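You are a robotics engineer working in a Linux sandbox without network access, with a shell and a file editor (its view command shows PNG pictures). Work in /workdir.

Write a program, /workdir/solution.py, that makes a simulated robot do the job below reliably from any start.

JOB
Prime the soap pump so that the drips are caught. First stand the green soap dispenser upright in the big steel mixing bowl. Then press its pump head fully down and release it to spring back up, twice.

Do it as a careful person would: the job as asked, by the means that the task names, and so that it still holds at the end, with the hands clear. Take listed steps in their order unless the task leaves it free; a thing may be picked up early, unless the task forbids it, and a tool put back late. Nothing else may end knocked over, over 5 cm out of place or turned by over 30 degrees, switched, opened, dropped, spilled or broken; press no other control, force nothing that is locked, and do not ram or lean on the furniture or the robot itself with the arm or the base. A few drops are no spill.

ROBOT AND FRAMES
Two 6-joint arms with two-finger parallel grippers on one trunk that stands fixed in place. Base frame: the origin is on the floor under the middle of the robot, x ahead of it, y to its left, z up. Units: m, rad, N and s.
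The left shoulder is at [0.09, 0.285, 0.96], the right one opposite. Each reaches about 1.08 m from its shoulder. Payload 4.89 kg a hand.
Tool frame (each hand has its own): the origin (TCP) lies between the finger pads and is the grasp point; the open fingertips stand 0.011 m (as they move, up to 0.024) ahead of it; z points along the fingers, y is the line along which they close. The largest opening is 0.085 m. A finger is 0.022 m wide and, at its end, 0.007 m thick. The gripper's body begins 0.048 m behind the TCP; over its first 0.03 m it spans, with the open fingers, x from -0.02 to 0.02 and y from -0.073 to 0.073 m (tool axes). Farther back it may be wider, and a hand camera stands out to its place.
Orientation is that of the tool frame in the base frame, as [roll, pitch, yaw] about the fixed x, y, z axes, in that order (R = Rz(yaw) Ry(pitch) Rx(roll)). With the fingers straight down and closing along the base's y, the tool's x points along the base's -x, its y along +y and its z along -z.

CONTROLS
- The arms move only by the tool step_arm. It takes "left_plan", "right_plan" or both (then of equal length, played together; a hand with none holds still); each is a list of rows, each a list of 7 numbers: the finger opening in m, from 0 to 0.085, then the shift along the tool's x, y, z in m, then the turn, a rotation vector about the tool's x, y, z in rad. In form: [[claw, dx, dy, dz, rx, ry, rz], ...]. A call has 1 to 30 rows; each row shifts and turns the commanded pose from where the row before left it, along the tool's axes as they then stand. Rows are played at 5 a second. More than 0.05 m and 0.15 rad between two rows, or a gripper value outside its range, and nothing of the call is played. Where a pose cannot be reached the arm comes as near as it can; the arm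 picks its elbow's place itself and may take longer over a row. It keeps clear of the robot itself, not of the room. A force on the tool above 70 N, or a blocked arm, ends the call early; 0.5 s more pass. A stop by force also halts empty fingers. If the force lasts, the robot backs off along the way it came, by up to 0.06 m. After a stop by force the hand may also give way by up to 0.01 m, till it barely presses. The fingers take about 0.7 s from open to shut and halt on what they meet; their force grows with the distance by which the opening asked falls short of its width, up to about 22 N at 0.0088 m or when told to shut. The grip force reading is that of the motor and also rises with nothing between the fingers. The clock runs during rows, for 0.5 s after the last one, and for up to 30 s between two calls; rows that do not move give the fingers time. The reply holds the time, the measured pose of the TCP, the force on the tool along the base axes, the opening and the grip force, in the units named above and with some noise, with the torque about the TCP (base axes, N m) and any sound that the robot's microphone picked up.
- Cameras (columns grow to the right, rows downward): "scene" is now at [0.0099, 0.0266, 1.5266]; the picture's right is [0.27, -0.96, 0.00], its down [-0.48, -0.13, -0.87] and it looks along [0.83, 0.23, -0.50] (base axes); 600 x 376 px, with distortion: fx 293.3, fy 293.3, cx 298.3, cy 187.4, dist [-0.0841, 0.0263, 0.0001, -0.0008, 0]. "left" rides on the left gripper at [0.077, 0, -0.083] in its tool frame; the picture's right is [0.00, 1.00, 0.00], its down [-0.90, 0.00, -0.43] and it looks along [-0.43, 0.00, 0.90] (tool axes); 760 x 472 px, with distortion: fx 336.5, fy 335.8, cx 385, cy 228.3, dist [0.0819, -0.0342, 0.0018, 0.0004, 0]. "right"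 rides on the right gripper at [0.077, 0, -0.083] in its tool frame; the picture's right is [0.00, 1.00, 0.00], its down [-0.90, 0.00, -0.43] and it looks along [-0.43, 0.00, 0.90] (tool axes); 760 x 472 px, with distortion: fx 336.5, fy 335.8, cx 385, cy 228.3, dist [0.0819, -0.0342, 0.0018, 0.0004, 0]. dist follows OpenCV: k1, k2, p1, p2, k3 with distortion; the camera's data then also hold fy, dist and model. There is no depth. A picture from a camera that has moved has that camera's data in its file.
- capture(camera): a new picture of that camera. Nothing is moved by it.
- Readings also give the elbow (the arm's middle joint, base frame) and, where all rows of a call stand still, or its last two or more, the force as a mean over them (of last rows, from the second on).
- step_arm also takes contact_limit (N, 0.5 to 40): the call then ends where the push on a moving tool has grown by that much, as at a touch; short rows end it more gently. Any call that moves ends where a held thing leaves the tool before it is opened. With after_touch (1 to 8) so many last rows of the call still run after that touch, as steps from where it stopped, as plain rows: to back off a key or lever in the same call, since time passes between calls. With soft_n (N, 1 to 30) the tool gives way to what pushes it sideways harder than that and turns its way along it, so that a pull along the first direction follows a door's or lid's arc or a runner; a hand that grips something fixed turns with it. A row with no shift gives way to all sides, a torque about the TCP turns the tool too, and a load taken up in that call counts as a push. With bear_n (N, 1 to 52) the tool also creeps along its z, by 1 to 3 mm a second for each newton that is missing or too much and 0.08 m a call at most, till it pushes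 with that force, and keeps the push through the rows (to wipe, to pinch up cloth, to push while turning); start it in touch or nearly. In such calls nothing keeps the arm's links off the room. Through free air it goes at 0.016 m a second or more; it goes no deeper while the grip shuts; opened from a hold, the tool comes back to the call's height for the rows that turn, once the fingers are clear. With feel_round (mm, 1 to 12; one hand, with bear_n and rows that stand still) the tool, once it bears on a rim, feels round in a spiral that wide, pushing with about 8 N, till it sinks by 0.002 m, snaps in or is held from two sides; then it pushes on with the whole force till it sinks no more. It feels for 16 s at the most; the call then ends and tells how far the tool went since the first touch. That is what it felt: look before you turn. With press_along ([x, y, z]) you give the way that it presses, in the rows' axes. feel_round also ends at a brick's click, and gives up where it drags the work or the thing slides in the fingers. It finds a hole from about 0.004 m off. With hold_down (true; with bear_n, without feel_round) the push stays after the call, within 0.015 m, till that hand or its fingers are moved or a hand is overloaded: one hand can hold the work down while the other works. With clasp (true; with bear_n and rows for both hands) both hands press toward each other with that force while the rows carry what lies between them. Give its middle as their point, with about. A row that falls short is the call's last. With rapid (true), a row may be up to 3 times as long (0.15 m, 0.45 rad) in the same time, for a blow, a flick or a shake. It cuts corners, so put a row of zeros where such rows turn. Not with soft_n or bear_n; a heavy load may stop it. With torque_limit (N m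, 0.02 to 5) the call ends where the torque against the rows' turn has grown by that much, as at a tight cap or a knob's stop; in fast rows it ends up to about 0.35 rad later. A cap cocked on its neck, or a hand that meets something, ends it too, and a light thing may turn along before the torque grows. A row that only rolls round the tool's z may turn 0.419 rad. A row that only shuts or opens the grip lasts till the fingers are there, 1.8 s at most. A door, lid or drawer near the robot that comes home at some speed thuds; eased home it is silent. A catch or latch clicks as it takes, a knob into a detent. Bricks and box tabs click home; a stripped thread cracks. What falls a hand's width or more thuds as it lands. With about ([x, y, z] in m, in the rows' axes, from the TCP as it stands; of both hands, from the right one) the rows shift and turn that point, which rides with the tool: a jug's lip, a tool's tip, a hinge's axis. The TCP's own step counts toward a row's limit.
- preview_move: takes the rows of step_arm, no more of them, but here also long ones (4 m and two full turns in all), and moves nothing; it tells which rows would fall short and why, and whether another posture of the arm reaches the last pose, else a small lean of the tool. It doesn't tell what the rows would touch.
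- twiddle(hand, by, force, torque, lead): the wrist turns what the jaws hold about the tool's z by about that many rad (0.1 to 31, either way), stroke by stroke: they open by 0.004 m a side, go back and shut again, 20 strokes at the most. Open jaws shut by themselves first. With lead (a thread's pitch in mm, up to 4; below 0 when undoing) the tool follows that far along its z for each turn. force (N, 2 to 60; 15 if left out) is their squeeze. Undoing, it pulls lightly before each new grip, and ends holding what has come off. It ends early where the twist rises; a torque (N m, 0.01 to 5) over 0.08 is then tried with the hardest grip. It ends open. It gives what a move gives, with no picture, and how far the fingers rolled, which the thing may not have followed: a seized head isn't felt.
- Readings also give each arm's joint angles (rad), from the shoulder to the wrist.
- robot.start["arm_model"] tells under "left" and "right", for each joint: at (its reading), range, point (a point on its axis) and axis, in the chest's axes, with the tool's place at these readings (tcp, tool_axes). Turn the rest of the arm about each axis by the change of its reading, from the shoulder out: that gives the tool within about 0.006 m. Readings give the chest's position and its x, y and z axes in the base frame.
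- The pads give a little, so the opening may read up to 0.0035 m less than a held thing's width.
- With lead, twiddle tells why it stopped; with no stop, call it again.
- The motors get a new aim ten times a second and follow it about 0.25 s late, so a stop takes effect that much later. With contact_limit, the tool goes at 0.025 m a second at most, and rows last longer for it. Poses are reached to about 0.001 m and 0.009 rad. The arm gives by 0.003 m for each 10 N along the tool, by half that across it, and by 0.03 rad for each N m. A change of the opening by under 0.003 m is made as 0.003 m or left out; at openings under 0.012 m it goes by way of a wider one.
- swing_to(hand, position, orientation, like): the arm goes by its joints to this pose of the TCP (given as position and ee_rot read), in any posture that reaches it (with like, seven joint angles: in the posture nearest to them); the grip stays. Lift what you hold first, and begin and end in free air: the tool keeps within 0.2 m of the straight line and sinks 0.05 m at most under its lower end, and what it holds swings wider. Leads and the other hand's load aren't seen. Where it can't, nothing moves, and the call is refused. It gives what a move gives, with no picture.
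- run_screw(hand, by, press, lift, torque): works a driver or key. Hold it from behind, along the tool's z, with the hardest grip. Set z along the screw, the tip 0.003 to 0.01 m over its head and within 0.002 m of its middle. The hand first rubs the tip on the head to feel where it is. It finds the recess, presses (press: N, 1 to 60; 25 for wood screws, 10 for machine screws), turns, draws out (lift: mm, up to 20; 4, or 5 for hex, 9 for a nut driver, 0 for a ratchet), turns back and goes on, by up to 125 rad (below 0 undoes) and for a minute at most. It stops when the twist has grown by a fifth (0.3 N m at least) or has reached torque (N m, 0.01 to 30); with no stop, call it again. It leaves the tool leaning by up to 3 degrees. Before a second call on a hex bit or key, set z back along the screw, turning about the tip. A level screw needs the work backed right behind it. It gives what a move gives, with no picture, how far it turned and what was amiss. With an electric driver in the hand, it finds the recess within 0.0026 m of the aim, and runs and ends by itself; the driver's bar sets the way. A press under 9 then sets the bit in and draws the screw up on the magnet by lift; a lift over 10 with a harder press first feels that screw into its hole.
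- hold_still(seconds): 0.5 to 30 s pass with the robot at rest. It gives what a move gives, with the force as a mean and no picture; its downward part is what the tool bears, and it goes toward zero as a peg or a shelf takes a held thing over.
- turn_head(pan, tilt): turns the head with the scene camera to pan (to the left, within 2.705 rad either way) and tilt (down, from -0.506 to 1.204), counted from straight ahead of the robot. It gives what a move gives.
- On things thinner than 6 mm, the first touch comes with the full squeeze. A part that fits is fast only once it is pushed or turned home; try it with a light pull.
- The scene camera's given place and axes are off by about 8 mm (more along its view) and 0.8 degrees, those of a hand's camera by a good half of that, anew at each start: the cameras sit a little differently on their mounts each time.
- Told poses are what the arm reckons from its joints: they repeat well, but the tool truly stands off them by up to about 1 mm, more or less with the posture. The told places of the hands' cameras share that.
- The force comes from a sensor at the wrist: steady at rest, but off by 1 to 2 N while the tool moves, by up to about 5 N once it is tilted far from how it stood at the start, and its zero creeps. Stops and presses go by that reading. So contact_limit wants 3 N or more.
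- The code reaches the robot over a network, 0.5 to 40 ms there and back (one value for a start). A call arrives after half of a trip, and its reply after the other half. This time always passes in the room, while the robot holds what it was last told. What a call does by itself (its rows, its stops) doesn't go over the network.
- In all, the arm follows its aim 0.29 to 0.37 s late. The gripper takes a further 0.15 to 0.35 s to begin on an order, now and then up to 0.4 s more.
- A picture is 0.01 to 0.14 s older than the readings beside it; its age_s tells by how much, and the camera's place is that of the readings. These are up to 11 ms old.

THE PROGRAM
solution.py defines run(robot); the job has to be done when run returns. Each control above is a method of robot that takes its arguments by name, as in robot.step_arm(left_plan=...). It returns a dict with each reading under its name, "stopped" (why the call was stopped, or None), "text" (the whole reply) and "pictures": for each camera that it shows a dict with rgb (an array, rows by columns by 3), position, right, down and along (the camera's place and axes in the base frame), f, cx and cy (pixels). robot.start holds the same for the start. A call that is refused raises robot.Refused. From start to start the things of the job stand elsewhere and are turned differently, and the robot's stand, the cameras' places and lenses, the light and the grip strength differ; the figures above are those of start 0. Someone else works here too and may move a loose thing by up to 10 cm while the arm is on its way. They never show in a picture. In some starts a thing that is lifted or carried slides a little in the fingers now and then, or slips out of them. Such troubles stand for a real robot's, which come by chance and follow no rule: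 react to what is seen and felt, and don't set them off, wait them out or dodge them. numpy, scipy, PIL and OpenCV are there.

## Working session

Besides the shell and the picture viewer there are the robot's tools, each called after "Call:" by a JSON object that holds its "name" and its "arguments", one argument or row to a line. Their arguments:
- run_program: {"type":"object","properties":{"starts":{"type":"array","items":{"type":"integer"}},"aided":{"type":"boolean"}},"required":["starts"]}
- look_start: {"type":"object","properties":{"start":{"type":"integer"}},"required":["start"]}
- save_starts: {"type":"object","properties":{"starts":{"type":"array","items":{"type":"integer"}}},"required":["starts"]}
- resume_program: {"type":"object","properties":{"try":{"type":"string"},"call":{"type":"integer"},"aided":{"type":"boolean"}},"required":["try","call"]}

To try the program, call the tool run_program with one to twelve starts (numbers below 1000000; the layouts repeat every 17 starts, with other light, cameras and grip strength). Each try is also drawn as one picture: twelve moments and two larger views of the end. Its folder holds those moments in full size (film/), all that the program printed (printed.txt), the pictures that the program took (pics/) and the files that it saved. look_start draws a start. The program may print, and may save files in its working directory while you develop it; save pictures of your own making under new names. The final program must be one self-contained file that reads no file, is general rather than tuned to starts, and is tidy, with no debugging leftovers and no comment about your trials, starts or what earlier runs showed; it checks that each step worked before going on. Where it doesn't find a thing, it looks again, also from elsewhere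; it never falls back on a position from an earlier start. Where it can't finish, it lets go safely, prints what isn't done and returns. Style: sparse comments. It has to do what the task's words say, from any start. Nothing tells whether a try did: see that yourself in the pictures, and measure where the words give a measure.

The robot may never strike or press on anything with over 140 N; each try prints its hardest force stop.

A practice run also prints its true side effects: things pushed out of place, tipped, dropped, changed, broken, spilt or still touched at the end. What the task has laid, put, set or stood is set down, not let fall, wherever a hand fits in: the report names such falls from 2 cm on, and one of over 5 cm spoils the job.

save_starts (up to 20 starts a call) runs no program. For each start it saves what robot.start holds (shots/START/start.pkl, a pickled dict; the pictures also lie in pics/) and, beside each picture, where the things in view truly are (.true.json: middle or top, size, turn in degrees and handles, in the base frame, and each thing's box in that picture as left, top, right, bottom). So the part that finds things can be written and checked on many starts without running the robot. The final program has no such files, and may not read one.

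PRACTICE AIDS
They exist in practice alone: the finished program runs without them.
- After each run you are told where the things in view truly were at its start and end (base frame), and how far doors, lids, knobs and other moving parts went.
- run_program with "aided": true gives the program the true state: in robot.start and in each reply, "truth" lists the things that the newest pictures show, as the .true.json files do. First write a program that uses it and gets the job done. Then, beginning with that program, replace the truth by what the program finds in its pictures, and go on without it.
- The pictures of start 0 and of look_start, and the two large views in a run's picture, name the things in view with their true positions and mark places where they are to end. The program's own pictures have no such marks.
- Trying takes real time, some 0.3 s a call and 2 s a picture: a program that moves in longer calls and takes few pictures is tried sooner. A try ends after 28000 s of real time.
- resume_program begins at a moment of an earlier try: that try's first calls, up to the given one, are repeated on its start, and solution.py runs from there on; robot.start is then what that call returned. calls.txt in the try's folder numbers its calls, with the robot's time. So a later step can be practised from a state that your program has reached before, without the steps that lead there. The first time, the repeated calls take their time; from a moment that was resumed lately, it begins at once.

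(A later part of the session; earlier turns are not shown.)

```bash
cd /workdir; ls; ls dev runs; cat dev/p_vision.py
```

```text
dev
m.png
m0.png
m1.png
m2.png
pics
runs
shots
show.py
solution.py
start0
dev:
aided1.py
base.py
cal.pkl
cal.py
col.py
collect.py
ev1.py
fing.py
kin.py
meas.py
meas2.py
mont.py
p_vision.py
padfit.py
shape.py
shapefit.py
t.py
util.py

runs:
002_start16
003_start16
004_start16
005_start16
006_start12
006_start16
006_start3
007_start0
007_start1
007_start10
007_start11
007_start13
007_start2
007_start4
007_start5
007_start6
007_start7
007_start8
007_start9
008_start0
008_start14
008_start15
008_start19
008_start20
008_start22
008_start25
008_start28
008_start7
008_start9
009_start1
009_start12
009_start13
009_start15
009_start16
009_start4
009_start5
009_start8
from collections import namedtuple

import cv2
import numpy as np
from scipy.spatial.transform import Rotation

UP = np.array([0.0, 0.0, 1.0])


# ---------------------------------------------------------------- geometry

class Pose(namedtuple("Pose", "p R")):
    def apply(self, points):
        return np.asarray(points) @ self.R.T + self.p

    def local(self, points):
        return (np.asarray(points) - self.p) @ self.R

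    def then(self, inner):
        return Pose(self.apply(inner.p), self.R @ inner.R)

    def inverse(self):
        return Pose(-self.p @ self.R, self.R.T)

    def shifted(self, by):
        return Pose(self.p + by, self.R)

    def turned(self, rotvec, about):
        turn = rotation(rotvec)
        return Pose(about + turn @ (self.p - about), turn @ self.R)

    @property
    def tilt(self):
        return np.arccos(np.clip(self.R[2, 2], -1, 1))

    @property
    def yaw(self):
        return np.arctan2(self.R[1, 0] - self.R[0, 1], self.R[0, 0] + self.R[1, 1])


def rotation(rotvec):
    return Rotation.from_rotvec(rotvec).as_matrix()


def rotvec(R):
    return Rotation.from_matrix(R).as_rotvec()


def standing(p, yaw=0.0):
    return Pose(np.array(p, float), rotation(UP * yaw))


def unit(v):
    return v / (np.linalg.norm(v, axis=-1, keepdims=True) + 1e-12)


def ramp(v, zero, one):
    return np.clip((v - zero) / (one - zero), 0, 1)


def ring(a, b, z, power=2.0, count=48):
    t = np.linspace(0, 2 * np.pi, count, endpoint=False)
    c, s = np.cos(t), np.sin(t)
    r = (abs(c) ** power + abs(s) ** power) ** (-1 / power)
    return np.column_stack([a * r * c, b * r * s, np.full(count, z)])


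# ---------------------------------------------------------------- shapes

class Shell:
    """A closed surface through a stack of rings."""

    def __init__(self, rings):
        ends = [np.tile(r.mean(0), (len(r), 1)) for r in (rings[0], rings[-1])]
        self.grid = g = np.array([ends[0], *rings, ends[1]])
        self.next = n = np.roll(g, -1, 1)
        cross = np.cross(n[1:] - g[:-1], g[1:] - n[:-1])
        self.normals = unit(cross)
        self.areas = np.linalg.norm(cross, axis=-1) / 2
        self.middles = (g[1:] + g[:-1] + n[1:] + n[:-1]) / 4

    def scatter(self, count):
        share = np.cumsum(self.areas) / self.areas.sum()
        k = np.searchsorted(share, (np.arange(count) + np.arange(count) * 0.618 % 1) / count)
        return self.middles.reshape(-1, 3)[k], self.normals.reshape(-1, 3)[k]

    def outline(self, eye):
        front = ((eye - self.middles) * self.normals).sum(-1) > 0
        rising = front != np.roll(front, 1, 1)
        level = front[1:] != front[:-1]
        return (np.vstack([self.grid[:-1][rising], self.grid[1:-1][level]]),
                np.vstack([self.grid[1:][rising], self.next[1:-1][level]]))


# The dispenser's frame: origin under its foot, z up its axis, x along the nozzle.
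BODY_PROFILE = np.array([  # height, half length, half width, squareness
    [0.000, 0.0344, 0.0207, 2.7], [0.003, 0.0377, 0.0225, 2.7], [0.008, 0.0390, 0.0245, 2.7],
    [0.030, 0.0390, 0.0255, 2.7], [0.060, 0.0389, 0.0249, 2.7], [0.072, 0.0385, 0.0243, 2.7],
    [0.082, 0.0350, 0.0226, 2.5], [0.092, 0.0264, 0.0186, 2.2], [0.102, 0.0168, 0.0149, 2.1],
    [0.109, 0.0128, 0.0128, 2.0], [0.118, 0.0128, 0.0128, 2.0]])
CAP_PROFILE = np.array([  # height, radius
    [0.1176, 0.0156], [0.1245, 0.0156], [0.1314, 0.0156], [0.1338, 0.0122], [0.1339, 0.0079],
    [0.1366, 0.0079], [0.1367, 0.0040], [0.1445, 0.0040], [0.1530, 0.0040]])
HEAD_PROFILE = np.array([  # along the nozzle, half width, bottom, top
    [-0.0107, 0.0081, 0.1536, 0.1645], [-0.0079, 0.0110, 0.1533, 0.1653], [0.0058, 0.0112, 0.1530, 0.1654],
    [0.0372, 0.0054, 0.1542, 0.1647]])
LABEL_HEIGHTS = (0.011, 0.072)
BOWL_PROFILE = np.array([  # radius, height
    [0.0, 0.003], [0.045, 0.003], [0.070, 0.020], [0.088, 0.048], [0.099, 0.078], [0.103, 0.103], [0.110, 0.103]])
BOWL_RADIUS, BOWL_HEIGHT, BOWL_FLOOR = 0.110, 0.105, 0.004


def resample(profile, step):
    knots = profile[:, 0]
    at = np.unique(np.concatenate([np.linspace(a, b, int(np.ceil((b - a) / step)) + 1)
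                                   for a, b in zip(knots, knots[1:])]))
    return np.column_stack([np.interp(at, knots, column) for column in profile.T])


def head_ring(x, half, bottom, top):
    y, z, _ = ring(half, (top - bottom) / 2, 0, 6.0, 16).T
    return np.column_stack([np.full(len(y), x), y, z + (top + bottom) / 2])


class Dispenser:
    middle, nose = UP * 0.09, 0.04

    def __init__(self):
        self.body = Shell([ring(a, b, z, n) for z, a, b, n in resample(BODY_PROFILE, 0.005)])
        self.cap = Shell([ring(r, r, z, count=24) for z, r in CAP_PROFILE])
        self.head = Shell([head_ring(*row) for row in resample(HEAD_PROFILE, 0.004)])
        self.shells = (self.body, self.cap, self.head)
        body, cap, head = self.body.scatter(170), self.cap.scatter(40), self.head.scatter(60)
        self.points, self.normals = (np.vstack(v) for v in zip(body, cap, head))
        z = self.points[:, 2]
        self.is_white = np.arange(len(z)) >= len(body[0])
        self.is_label = (z > LABEL_HEIGHTS[0]) & (z < LABEL_HEIGHTS[1]) & (abs(self.points[:, 0]) < 0.037)

    def likeness(self, view, p, R, gap):
        """How well the colours in a view agree with each of many poses."""
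        points, normals = self.points @ R.transpose(0, 2, 1) + p[:, None], self.normals @ R.transpose(0, 2, 1)
        facing = (unit(view.eye - points) * normals).sum(-1)
        inner, outer = (sample(view.tints, view.project(points + g * normals)) for g in (-gap, gap))
        green, white, wood = np.moveaxis(inner, -1, 0)
        face = np.where(self.is_white, white - green, np.where(self.is_label, np.maximum(green, 0.7 * white), green))
        step = inner - outer
        edge = np.where(self.is_white, step[..., 1] + 0.5 * abs(step[..., 2]),
                        step[..., 0] + self.is_label * np.maximum(step[..., 1], 0) * 0.5 - 0.5 * step[..., 2])
        front, grazing = np.maximum(facing, 0), np.maximum(1 - abs(facing) / 0.4, 0)
        return (front * (face - wood)).sum(1) / front.sum(1) + (grazing * edge).sum(1) / grazing.sum(1)

    def outline(self, eye):
        a, b = (np.vstack(ends) for ends in zip(*(s.outline(eye) for s in self.shells)))
        seen = ~self.hidden((a + b) / 2, eye)
        return a[seen], b[seen]

    def hidden(self, points, eye):
        sight = points[:, None] + np.geomspace(0.002, 0.12, 28)[:, None] * unit(eye - points)[:, None]
        x, y, z = np.moveaxis(sight, -1, 0)

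        def at(profile, key):
            return [np.interp(key, profile[:, 0], c, left=0, right=0) for c in profile.T[1:]]

        (a, b, n), (r,), (w, low, high) = at(BODY_PROFILE, z), at(CAP_PROFILE, z), at(HEAD_PROFILE, x)
        skin = 0.0008
        body = (a > 0) & (abs(x / (a - skin)) ** n + abs(y / (b - skin)) ** n < 1)
        cap = np.hypot(x, y) < r - skin
        head = (abs(y) < w - skin) & (z > low + skin) & (z < high - skin)
        return (body | cap | head).any(1)


class Bowl:
    middle, nose = UP * BOWL_HEIGHT, 0.0

    def __init__(self):
        self.lip = Shell([ring(BOWL_RADIUS, BOWL_RADIUS, z, count=120) for z in (0.1015, 0.1040)])
        self.spokes = ring(1, 1, 0, count=24)
        wall = resample(BOWL_PROFILE[1:], 0.003)
        self.points = np.vstack([ring(r, r, z, count=60) for r, z in wall])

    def outline(self, eye):
        return self.lip.outline(eye)

    def likeness(self, view, p, R, gap):
        def tints(radius):
            points = (self.spokes * radius + UP * 0.103) @ R.transpose(0, 2, 1) + p[:, None]
            return sample(view.tints, view.project(points))

        outer, inner, deep = tints(BOWL_RADIUS + gap), tints(BOWL_RADIUS - gap), tints(0.06)
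        step = inner - outer
        return (np.clip(step[..., 1] - step[..., 2], -1, 1) - inner[..., 2] - deep[..., 2]).mean(1)


class Pads:
    """The edges of the open finger pads that the hand's camera sees against the room."""

    middle = np.array([0.077, 0.0, -0.084])

    def __init__(self, opening):
        y = opening / 2
        lines = [((0.011, y + 0.002, 0.00835), (0.011, y + 0.0055, 0.00835), (0, 0, 1)),
                 ((0.007, y, 0.0117), (-0.005, y, 0.0117), (0, -1, 1)),
                 ((-0.01075, y, 0.004), (-0.011, y, -0.022), (-1, -1, 0)),
                 ((0.011, y + 0.0064, 0.008), (0.011, y + 0.0064, 0.004), (1, 1, 0))]
        starts = np.vstack([np.linspace(a, b, 11)[:-1] for a, b, _ in lines])
        ends = np.vstack([np.linspace(a, b, 11)[1:] for a, b, _ in lines])
        outward = np.repeat([unit(np.array(n, float)) for _, _, n in lines], 10, 0)
        self.starts, self.ends, self.outward = (np.vstack([v, v * [1, -1, 1]]) for v in (starts, ends, outward))

    def outline(self, eye):
        return self.starts, self.ends


# ---------------------------------------------------------------- pictures

class View:
    def __init__(self, picture, mount=None):
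        axes = np.column_stack([picture[k] for k in ("right", "down", "along")])
        self.pose = Pose(np.array(picture["position"], float), Rotation.from_matrix(axes).as_matrix())
        if mount is not None:
            self.pose = self.pose.then(mount)
        self.eye, self.axes = self.pose.p, self.pose.R.T
        self.focal = np.array([picture["f"], picture.get("fy", picture["f"])])
        self.centre = np.array([picture["cx"], picture["cy"]])
        self.dist = np.array(picture.get("dist", np.zeros(5)), float)
        self.rgb = cv2.GaussianBlur(np.asarray(picture["rgb"], np.float32), (0, 0), 0.8)
        self.root = np.sqrt(self.rgb + 8)
        r, g, b = np.moveaxis(np.log(self.rgb + 12), 2, 0)
        spread = np.maximum(np.maximum(r, g), b) - np.minimum(np.minimum(r, g), b)
        green = ramp(g - np.maximum(r, b), 0.03, 0.45)
        white = ramp(spread, 0.55, 0.25) * ramp((r + g + b) / 3, np.log(45), np.log(150))
        wood = ramp(r - g, 0.15, 0.35) * ramp(r - b, 0.3, 0.6)
        self.tints = np.dstack([green, white, wood]).astype(np.float32)

    def project(self, points):
        x, y, z = np.moveaxis((points - self.eye) @ self.axes.T, -1, 0)
        z = np.maximum(z, 1e-3)
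        x, y = x / z, y / z
        k1, k2, p1, p2, k3 = self.dist
        r2 = np.minimum(x * x + y * y, 3.0)
        gain = 1 + r2 * (k1 + r2 * (k2 + r2 * k3))
        u = x * gain + 2 * p1 * x * y + p2 * (r2 + 2 * x * x)
        v = y * gain + 2 * p2 * x * y + p1 * (r2 + 2 * y * y)
        return np.stack([u, v], -1) * self.focal + self.centre

    def rays(self, pixels):
        (fx, fy), (cx, cy) = self.focal, self.centre
        K = np.array([[fx, 0, cx], [0, fy, cy], [0, 0, 1]])
        xy = cv2.undistortPoints(np.asarray(pixels, float).reshape(-1, 1, 2), K, self.dist)[:, 0]
        return unit(np.column_stack([xy, np.ones(len(xy))]) @ self.axes)

    def inside(self, pixels, margin=0):
        size = np.array(self.rgb.shape[1::-1])
        return ((pixels >= margin) & (pixels <= size - 1 - margin)).all(-1)


def sample(image, pixels):
    pixels = np.clip(pixels, -1e4, 1e4).astype(np.float32)
    return cv2.remap(image, pixels[..., 0], pixels[..., 1], cv2.INTER_LINEAR)


def mount_error(shots):
    """How a hand's camera sits off its told pose, from (picture, tool pose, opening) with open pads."""
    picture, tool, opening = shots[0]
    view, pads = View(picture), Pads(opening)
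    stack = np.array([View(s[0]).rgb for s in shots])
    backdrop = ramp(stack[..., 0].max(0), 40, 130) + ramp(np.ptp(stack, axis=0).max(-1), 15, 60)
    rng = np.random.default_rng(0)
    shift, spread = np.zeros(3), 0.005
    for gap in (0.002, 0.0015, 0.001, 0.0007, 0.0005, 0.0005):
        tries = shift + spread * rng.normal(size=(600, 1, 3))
        outer, inner = (sample(backdrop, view.project(tool.apply(pads.starts + g * pads.outward + tries)))
                        for g in (gap, -gap))
        shift, spread = tries[np.argsort((inner - outer).mean(1))[:12], 0].mean(0), spread * 0.6
    views = [View({**picture, "rgb": s[0]["rgb"]}) for s in shots]
    seen, fit = snap(pads, views, tool.shifted(tool.R @ shift), [0.003] * 3 + [0.005] * 3, (3, 2, 2, 2))
    if fit < 0.5:
        return None
    return view.pose.inverse().then(tool).then(seen.inverse()).then(view.pose)


def snap(shape, views, pose, slack, reaches=(8, 5, 3, 2, 2)):
    """Pulls a shape's outline onto the edges in the views; gives the pose and the share of it that fits.

    slack: how far the pose may be off, in shift along and turn about the base axes."""
    slack = np.array(slack, float)
    offset = np.zeros(6)
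    origin, pivot = pose, pose.apply(shape.middle)

    def placed(x):
        return origin.turned(x[3:] * slack[3:], pivot).shifted(x[:3] * slack[:3])

    for reach in reaches:
        pose, found, total = placed(offset), [], 1e-9
        for view in views:
            a, b = shape.outline(pose.local(view.eye))
            ua, ub = view.project(pose.apply(a)), view.project(pose.apply(b))
            length = np.linalg.norm(ub - ua, axis=1) * view.inside((ua + ub) / 2, reach + 3)
            keep = length > 0.05
            if not keep.any():
                continue
            at, across = (ua + ub)[keep] / 2, unit(ub - ua)[keep, ::-1] * [1, -1]
            miss, strength = nearest_edge(view, at, across, reach)
            found.append((view, (a + b)[keep] / 2, at + miss[:, None] * across, across, length[keep] * strength))
            total += length.sum()
        if not found:
            return pose, 0.0

        def misses(x):
            trial = placed(x)
            return np.concatenate([((v.project(trial.apply(pts)) - goal) * across).sum(1)
                                   for v, pts, goal, across, _ in found])

        weight = np.concatenate([f[4] for f in found])
        miss = misses(offset)
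        slope = np.column_stack([(misses(offset + 0.01 * e) - miss) / 0.01 for e in np.eye(6)])
        step = np.zeros(6)
        for _ in range(5):
            w = 0.05 * weight / (1 + ((miss + slope @ step) / (0.35 * reach)) ** 2)
            step = -np.linalg.solve(slope.T * w @ slope + np.eye(6), slope.T * w @ miss + offset)
        offset += step
    return placed(offset), float(weight @ (abs(miss + slope @ step) < 1.2) / total)


def nearest_edge(view, at, across, reach):
    steps = np.arange(-reach - 1.5, reach + 2, 0.5)
    colours = sample(view.root, at[:, None] + steps[:, None] * across[:, None])
    change = np.linalg.norm(colours[:, 2:] - colours[:, :-2], axis=-1)
    left, middle, right = change[:, :-2], change[:, 1:-1], change[:, 2:]
    steps = steps[2:-2]
    peaks = np.where((middle >= left) & (middle >= right), middle, 0)
    k = np.arange(len(at)), (peaks * np.exp(-0.5 * (steps / reach) ** 2)).argmax(1)
    fine = 0.25 * (right[k] - left[k]) / np.maximum(2 * middle[k] - left[k] - right[k], 1e-6)
    return steps[k[1]] + np.clip(fine, -0.25, 0.25), ramp(peaks[k], 0.12, 0.5)


def anneal(shape, views, p, R, shift, turn, keep=4):
    """Breeds the poses that look most like the shape; gives the best few that differ from each other."""
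    rng = np.random.default_rng(0)

    def scores(gap):
        return np.concatenate([sum(shape.likeness(v, p[i:i + 500], R[i:i + 500], gap) for v in views)
                               for i in range(0, len(p), 500)]) / len(views)

    def distinct(score, count, apart):
        marks = (np.array([[0, 0, 0], [0, 0, 0.16], [shape.nose, 0, 0.16]]) @ R.transpose(0, 2, 1) + p[:, None])
        chosen, score = [], score.copy()
        while len(chosen) < count and score.max() > -np.inf:
            chosen.append(score.argmax())
            score[np.linalg.norm(marks - marks[chosen[-1]], axis=-1).max(1) < apart] = -np.inf
        return chosen

    for scale, count in ((1.0, 40), (0.7, 24), (0.5, 16), (0.35, 12), (0.25, 8), (0.15, 6)):
        parents = distinct(scores(0.002 + 0.005 * scale), count, 0.015)
        p, R = np.repeat(p[parents], 30, 0), np.repeat(R[parents], 30, 0)
        noise = rng.normal(size=(len(p), 6)) * np.concatenate([shift, turn]) * scale
        noise[::30] = 0
        middle = p + R @ shape.middle + noise[:, :3]
        R = rotation(noise[:, 3:]) @ R
        p = middle - R @ shape.middle
    return [Pose(p[k], R[k]) for k in distinct(scores(0.002), keep, 0.015)]


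Sighting = namedtuple("Sighting", "pose fit likeness")


def judge(shape, views, guess, slack, reaches=(8, 5, 3, 2, 2)):
    pose, fit = snap(shape, views, guess, slack, reaches)
    likeness = np.mean([shape.likeness(v, pose.p[None], pose.R[None], 0.003)[0] for v in views])
    return Sighting(pose, fit, likeness)


def best_of(sightings):
    return max(sightings, key=lambda s: s.fit + 0.6 * s.likeness)


ON_LEVEL = (0.008, 0.008, 0.001, 0.0, 0.0, 0.15)
ANY_WAY = (0.008, 0.008, 0.008, 0.1, 0.1, 0.15)
DISPENSER, BOWL = Dispenser(), Bowl()


def green_spots(views, heights, count=3):
    """Places within the arms' reach that look green from all the views."""
    grid = np.stack(np.meshgrid(np.arange(0.4, 1.25, 0.012), np.arange(-0.9, 0.9, 0.012), heights), -1)
    grid = grid.reshape(len(grid), -1, 3)
    score = np.zeros(grid.shape[:2])
    for view in views:
        far = np.linalg.norm(grid - view.eye, axis=-1)
        near_blur, far_blur = (sample(cv2.GaussianBlur(view.tints[..., 0], (0, 0), s), view.project(grid))
                               for s in (9, 4))
        score += np.sqrt(np.where(far < 0.6, near_blur, far_blur) + 0.01)
    grid, score, spots = grid.reshape(-1, 3), score.ravel(), []
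    for _ in range(count):
        spots.append(grid[score.argmax()])
        score[np.linalg.norm(grid - spots[-1], axis=1) < 0.09] = 0
    return spots


def fit_standing(views, spots, height, height_known=True):
    rng = np.random.default_rng(0)
    p = np.repeat(spots, 700, 0)
    p[:, 2] = height if height_known else p[:, 2] - 0.06
    wide = np.array([1, 1, 0 if height_known else 1])
    p += 0.015 * wide * rng.normal(size=p.shape)
    R = rotation(rng.uniform(-np.pi, np.pi, (len(p), 1)) * UP)
    slack = ON_LEVEL if height_known else (0.008, 0.008, 0.008, 0, 0, 0.15)
    guesses = anneal(DISPENSER, views, p, R, 0.008 * wide, UP * 0.3, keep=2)
    guesses += [guesses[0].turned(UP * np.pi, guesses[0].p)]
    return best_of([judge(DISPENSER, views, g, slack) for g in guesses])


def fit_fallen(views, spots):
    rng = np.random.default_rng(0)
    middle = np.repeat(spots, 4000 // len(spots), 0)
    middle += 0.013 * rng.normal(size=middle.shape)
    R = Rotation.random(len(middle), random_state=0).as_matrix()
    guesses = anneal(DISPENSER, views, middle - 0.06 * R[:, :, 2], R, [0.008] * 3, [0.2] * 3)
    best = best_of([judge(DISPENSER, views, g, ANY_WAY) for g in guesses])
    spun = [best.pose.turned(best.pose.R[:, 2] * a, best.pose.p) for a in np.radians([0, -35, 35, 145, 180, 215])]
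    return best_of([judge(DISPENSER, views, g, ANY_WAY) for g in spun])


def fit_level_bowl(views, table):
    x, y = np.meshgrid(np.arange(0.45, 1.25, 0.015), np.arange(-0.9, 0.9, 0.015))
    p = np.column_stack([x.ravel(), y.ravel(), np.full(x.size, table)])
    guesses = anneal(BOWL, views, p, np.tile(np.eye(3), (len(p), 1, 1)), [0.008, 0.008, 0], [0] * 3, keep=3)
    return best_of([judge(BOWL, views, g, (0.008, 0.008, 0.001, 0, 0, 0)) for g in guesses])


def fit_tipped_bowl(views, near):
    rng = np.random.default_rng(0)
    R = rotation(rng.uniform(-1.1, 1.1, (6000, 3)) * [1, 1, 0])
    rim = near + UP * BOWL_HEIGHT + rng.normal(size=(len(R), 3)) * [0.06, 0.06, 0.008]
    guesses = anneal(BOWL, views, rim - R @ BOWL.middle, R, [0.012, 0.012, 0.008], [0.15, 0.15, 0])
    return best_of([judge(BOWL, views, g, (0.008, 0.008, 0.008, 0.1, 0.1, 0)) for g in guesses])
```

```bash
cd /workdir; cat dev/base.py dev/kin.py dev/aided1.py
```

```text
import numpy as np, cv2, pickle
from scipy.spatial.transform import Rotation as Rot

def pose(r, hand):
    return np.array(r[hand+'_position'],float), Rot.from_euler('xyz', r[hand+'_ee_rot']).as_matrix()
def tool_rot(heading, tilt):
    down=np.diag([-1.,1,-1])
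    return Rot.from_euler('z',heading).as_matrix()@Rot.from_euler('y',-tilt).as_matrix()@down
def rows_to(p0,R0,p1,R1,claw,step=0.045,turn=0.13):
    rv=Rot.from_matrix(R0.T@R1).as_rotvec()
    n=max(1,int(np.ceil(np.linalg.norm(p1-p0)/step)),int(np.ceil(np.linalg.norm(rv)/turn)))
    rows=[];R=R0
    for i in range(n):
        rows.append([claw,*(R.T@(p1-p0)/n),*(rv/n)])
        R=R@Rot.from_rotvec(rv/n).as_matrix()
    return [[float(v) for v in r] for r in rows]
class B:
    def __init__(s,robot):
        s.robot=robot; s.r=robot.start; s.n=0
    def go(s,hand,p,R,claw=0.085,step=0.045,**kw):
        p0,R0=pose(s.r,hand)
        rows=rows_to(p0,R0,np.array(p,float),R,claw,step)
        for i in range(0,len(rows),30):
            s.r=s.robot.step_arm(**{hand+'_plan':rows[i:i+30]},**kw)
        p1,R1=pose(s.r,hand)
        print('go',hand,np.round(p,3),'err',np.round(p1-p,4),np.round(Rot.from_matrix(R1@R.T).as_rotvec(),3),s.r['stopped'],'F',s.r[hand+'_ft_force'],s.r[hand+'_opening'],list(s.r['pictures']))
        return s.r
def joints(hand,p,R):
    m=np.array([1.,1. if hand=='right' else -1.,1.])
    z,x=R[:,2]*m,R[:,0]*m
    w=p*m-0.242*z-np.array([0.06,-0.42,0.96])
    a=np.arctan2(w[1],w[0])-np.arcsin(min(1,0.134/np.hypot(w[0],w[1])))
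    n=np.array([-np.sin(a),np.cos(a),0])
    d=np.cross(z,n); s=np.linalg.norm(d); d/=s
    w1=w-0.1*d-0.134*n
    return np.linalg.norm(w1), s, np.arctan2(np.cross(-d,x)@z,-d@x)
def reach(hand,p,R,lim=0.805):
    L,s,roll=joints(hand,p,R)
    return L<lim and s>0.5 and abs(roll)<2.8
def head_points():
    out=[(-0.012,0),(-0.012,0.006),(-0.0095,0.0105),(-0.004,0.012)]+[(x,np.interp(x,[0.003,0.04],[0.0115,0.0055])) for x in np.linspace(0.003,0.04,9)]
    return np.array([[x,s*y,z] for x,y in out for s in (-1,1) for z in (0.152,0.1585,0.165)]+[[0.035,0,0.145]])
HEAD=head_points()
def box_gap(P,lo,hi):
    d=np.maximum(np.array(lo)-P,P-np.array(hi))
    return (np.linalg.norm(np.maximum(d,0),axis=1)+np.minimum(d.max(1),0)).min()
GRIP_Z=0.1255; AHEAD=0.008
def clearance(yaw,R):
    P=Rot.from_euler('z',yaw).apply(HEAD)-[0,0,GRIP_Z]
    P=P@R+[0,0,AHEAD]; P[:,1]=abs(P[:,1])
    return min(box_gap(P,[-0.011,0.015,-0.015],[0.011,0.06,0.024]),box_gap(P,[-0.02,0.015,-0.06],[0.02,0.073,-0.015]),box_gap(P,[-0.02,-1,-0.1],[0.02,0.073,-0.048]))
import numpy as np, cv2, pickle
from scipy.spatial.transform import Rotation as Rot

def print(*a):
    open('log.txt','a').write(' '.join(str(x) for x in a)+'\n')
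def pose(r, hand):
    return np.array(r[hand+'_position'],float), Rot.from_euler('xyz', r[hand+'_ee_rot']).as_matrix()
def tool_rot(heading, tilt):
    down=np.diag([-1.,1,-1])
    return Rot.from_euler('z',heading).as_matrix()@Rot.from_euler('y',-tilt).as_matrix()@down
def rows_to(p0,R0,p1,R1,claw,step=0.045,turn=0.13):
    rv=Rot.from_matrix(R0.T@R1).as_rotvec()
    n=max(1,int(np.ceil(np.linalg.norm(p1-p0)/step)),int(np.ceil(np.linalg.norm(rv)/turn)))
    rows=[];R=R0
    for i in range(n):
        rows.append([claw,*(R.T@(p1-p0)/n),*(rv/n)])
        R=R@Rot.from_rotvec(rv/n).as_matrix()
    return [[float(v) for v in r] for r in rows]
class B:
    def __init__(s,robot):
        s.robot=robot; s.r=robot.start; s.n=0
    def go(s,hand,p,R,claw=0.085,step=0.045,**kw):
        p0,R0=pose(s.r,hand)
        rows=rows_to(p0,R0,np.array(p,float),R,claw,step)
        for i in range(0,len(rows),30):
            s.r=s.robot.step_arm(**{hand+'_plan':rows[i:i+30]},**kw)
        p1,R1=pose(s.r,hand)
        print('go',hand[0],s.r['t'],np.round(p,3),'e%.0f'%(1000*np.linalg.norm(p1-p)),'F',s.r[hand+'_ft_force'][2],s.r[hand+'_opening'],s.r['stopped'] or '')
        return s.r
def joints(hand,p,R):
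    m=np.array([1.,1. if hand=='right' else -1.,1.])
    z,x=R[:,2]*m,R[:,0]*m
    w=p*m-0.242*z-np.array([0.06,-0.42,0.96])
    a=np.arctan2(w[1],w[0])-np.arcsin(min(1,0.134/np.hypot(w[0],w[1])))
    n=np.array([-np.sin(a),np.cos(a),0])
    d=np.cross(z,n); s=np.linalg.norm(d); d/=s
    w1=w-0.1*d-0.134*n
    return np.linalg.norm(w1), s, np.arctan2(np.cross(-d,x)@z,-d@x)
def reach(hand,p,R,lim=0.805):
    L,s,roll=joints(hand,p,R)
    return L<lim and s>0.5 and abs(roll)<2.8
def head_points():
    out=[(-0.012,0),(-0.012,0.006),(-0.0095,0.0105),(-0.004,0.012)]+[(x,np.interp(x,[0.003,0.04],[0.0115,0.0055])) for x in np.linspace(0.003,0.04,9)]
    return np.array([[x,s*y,z] for x,y in out for s in (-1,1) for z in (0.152,0.1585,0.165)]+[[0.035,0,0.145]])
HEAD=head_points()
def box_gap(P,lo,hi):
    d=np.maximum(np.array(lo)-P,P-np.array(hi))
    return (np.linalg.norm(np.maximum(d,0),axis=1)+np.minimum(d.max(1),0)).min()
GRIP_Z=0.1255; AHEAD=0.008
def clearance(yaw,R):
    P=Rot.from_euler('z',yaw).apply(HEAD)-[0,0,GRIP_Z]
    P=P@R+[0,0,AHEAD]; P[:,1]=abs(P[:,1])
    return min(box_gap(P,[-0.011,0.015,-0.015],[0.011,0.06,0.024]),box_gap(P,[-0.02,0.015,-0.06],[0.02,0.073,-0.015]),box_gap(P,[-0.02,-1,-0.1],[0.02,0.073,-0.048]))
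UP=np.array([0,0,1.]); MEM={}
def truth(b):
    r=b.robot.capture(camera='scene')
    T={t['name']:t for t in r['truth']}
    if 'soap dispenser' not in T: print('   (dispenser not seen)')
    MEM.update(T)
    return dict(MEM)
def state(b,tag):
    T=truth(b)
    if 'soap dispenser' not in T: print(tag,'not seen'); return T
    d=T['soap dispenser']; print('  ',tag,d['centre'],d['yaw'],d['tilt'],T.get('soap dispenser pump',{}).get('now'),T.get('mixing bowl',{}).get('top'))
    return T
def tcp(foot,R): return foot+UP*GRIP_Z-AHEAD*R[:,2]
def radial(hand,p): return np.arctan2(p[1]-(0.42 if hand=='left' else -0.42),p[0]-0.06)
def wrap(a): return (a+np.pi)%(2*np.pi)-np.pi
def plan(hand,foot,yaw,dest,lift):
    best=None
    for t in np.radians([0,10,20,30,40]):
        hs=[h for h in np.radians(np.arange(-150,151,10)) if all(reach(hand,tcp(dest,tool_rot(h,t))+UP*z,tool_rot(h,t)) for z in (0,lift))]
        if not hs: continue
        h2=min(hs,key=lambda h:abs(wrap(h-radial(hand,dest))))
        for h in yaw+np.radians([0,10,-10,20,-20,30,-30,180,170,190]):
            R=tool_rot(h,t)
            if not all(reach(hand,tcp(foot,R)+UP*z,R) for z in (0,0.05)): continue
            c=clearance(yaw,R)
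            sc=-c*1000+abs(t-0.35)+0.3*abs(wrap(h-radial(hand,foot)))
            if c>0.0005 and (best is None or sc<best[0]): best=(sc,t,wrap(h),h2)
    return best
def turn_go(b,hand,p,h0,h1,t,claw):
    p0,_=pose(b.r,hand); n=int(np.ceil(abs(h1-h0)/2.0)) or 1
    for i in range(1,n+1): b.go(hand,p0+(p-p0)*i/n,tool_rot(h0+(h1-h0)*i/n,t),claw,step=0.03)
def transfer(b,hand,dest,lift):
    T=state(b,'before'); d=T['soap dispenser']; foot=np.array([*d['centre'][:2],0.75]); yaw=np.radians(d['yaw']+180)
    _,t,h,h2=plan(hand,foot,yaw,dest,lift)
    print('plan',hand,np.degrees([t,h,h2]))
    R=tool_rot(h,t)
    b.go(hand,tcp(foot,R)-0.10*R[:,2],R)
    T=state(b,'pre'); d=T['soap dispenser']; foot=np.array([*d['centre'][:2],0.75]); yaw=np.radians(d['yaw']+180)
    _,t,h,h2=plan(hand,foot,yaw,dest,lift)
    R=tool_rot(h,t)
    b.go(hand,tcp(foot,R)-0.08*R[:,2],R)
    b.go(hand,tcp(foot,R),R,step=0.02)
    b.robot.capture(camera=hand)
    b.go(hand,tcp(foot,R),R,0.0)
    print('grip',b.r[hand+'_grip_force']); state(b,'gripped')
    b.go(hand,tcp(foot,R)+UP*0.03,R,0.0,step=0.015); state(b,'lifted')
    b.robot.capture(camera=hand)
    R2=tool_rot(h2,t)
    if lift>0.1:
        b.go(hand,tcp(foot,R)+UP*lift,R,0.0,step=0.03); state(b,'high')
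    turn_go(b,hand,tcp(dest,R2)+UP*lift,h,h2,t,0.0); T=state(b,'over')
    T.update({t['name']:t for t in b.robot.capture(camera=hand)['truth']})
    if lift>0.1: dest=np.array(T['mixing bowl']['top'])
    b.go(hand,tcp(dest,R2)+UP*0.025,R2,0.0,step=0.02); state(b,'low')
    b.go(hand,tcp(dest,R2)-UP*0.01,R2,0.0,step=0.004,contact_limit=4); state(b,'down')
    p,R2=pose(b.r,hand)
    b.go(hand,p,R2,0.085); state(b,'open')
    b.go(hand,p-0.1*R2[:,2],R2,0.085); state(b,'away')
    b.robot.capture(camera=hand)
def run(robot):
    try: run2(robot)
    except Exception as e: print('EXC',repr(e))
def run2(robot):
    b=B(robot)
    b.go('left',[0.5,0.5,1.15],tool_rot(0,0.3)); b.go('right',[0.5,-0.5,1.15],tool_rot(0,0.3))
    robot.turn_head(pan=0,tilt=0.7)
    T=state(b,'start'); d=T['soap dispenser']; foot=np.array([*d['centre'][:2],0.75]); yaw=np.radians(d['yaw']+180)
    bowl=np.array(T['mixing bowl']['top'])
    ps={h:plan(h,foot,yaw,bowl,0.13) for h in ('left','right')}
    if ps['left']: hand='left'
    elif ps['right']: hand='right'
    else:
        transfer(b,'right',np.array([0.83,min(-0.02,bowl[1]-0.25),0.75]),0.03); hand='left'
        b.go('right',[0.5,-0.5,1.15],tool_rot(0,0.3))
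    transfer(b,hand,bowl,0.13)
    if hand=='right': b.go('right',[0.5,-0.5,1.15],tool_rot(0,0.3))
    T=state(b,'press'); top=np.array(T['soap dispenser pump']['handles'][0])
    h=radial('left',top)
    t=next(t for t in np.radians([0,5,10,15,20,30]) if reach('left',top+UP*0.05,tool_rot(h,t)))
    R=tool_rot(h,t); p=top-0.024*R[:,2]+0.011*R[:,0]*(-1 if t>0 else 0)
    b.go('left',p+UP*0.04,R,0.0)
    b.go('left',p+UP*0.008,R,0.0)
    for k in range(2):
        b.go('left',p-UP*0.027,R,0.0,step=0.005); state(b,'pressed')
        b.r=robot.hold_still(seconds=0.5); print(b.r['left_position'],b.r['left_ft_force'])
        b.go('left',p+UP*0.03,R,0.0,step=0.01); 
        b.go('left',p+UP*0.008,R,0.0,step=0.01); state(b,'up')
    b.go('left',p+UP*0.1,R,0.0); state(b,'end')
```

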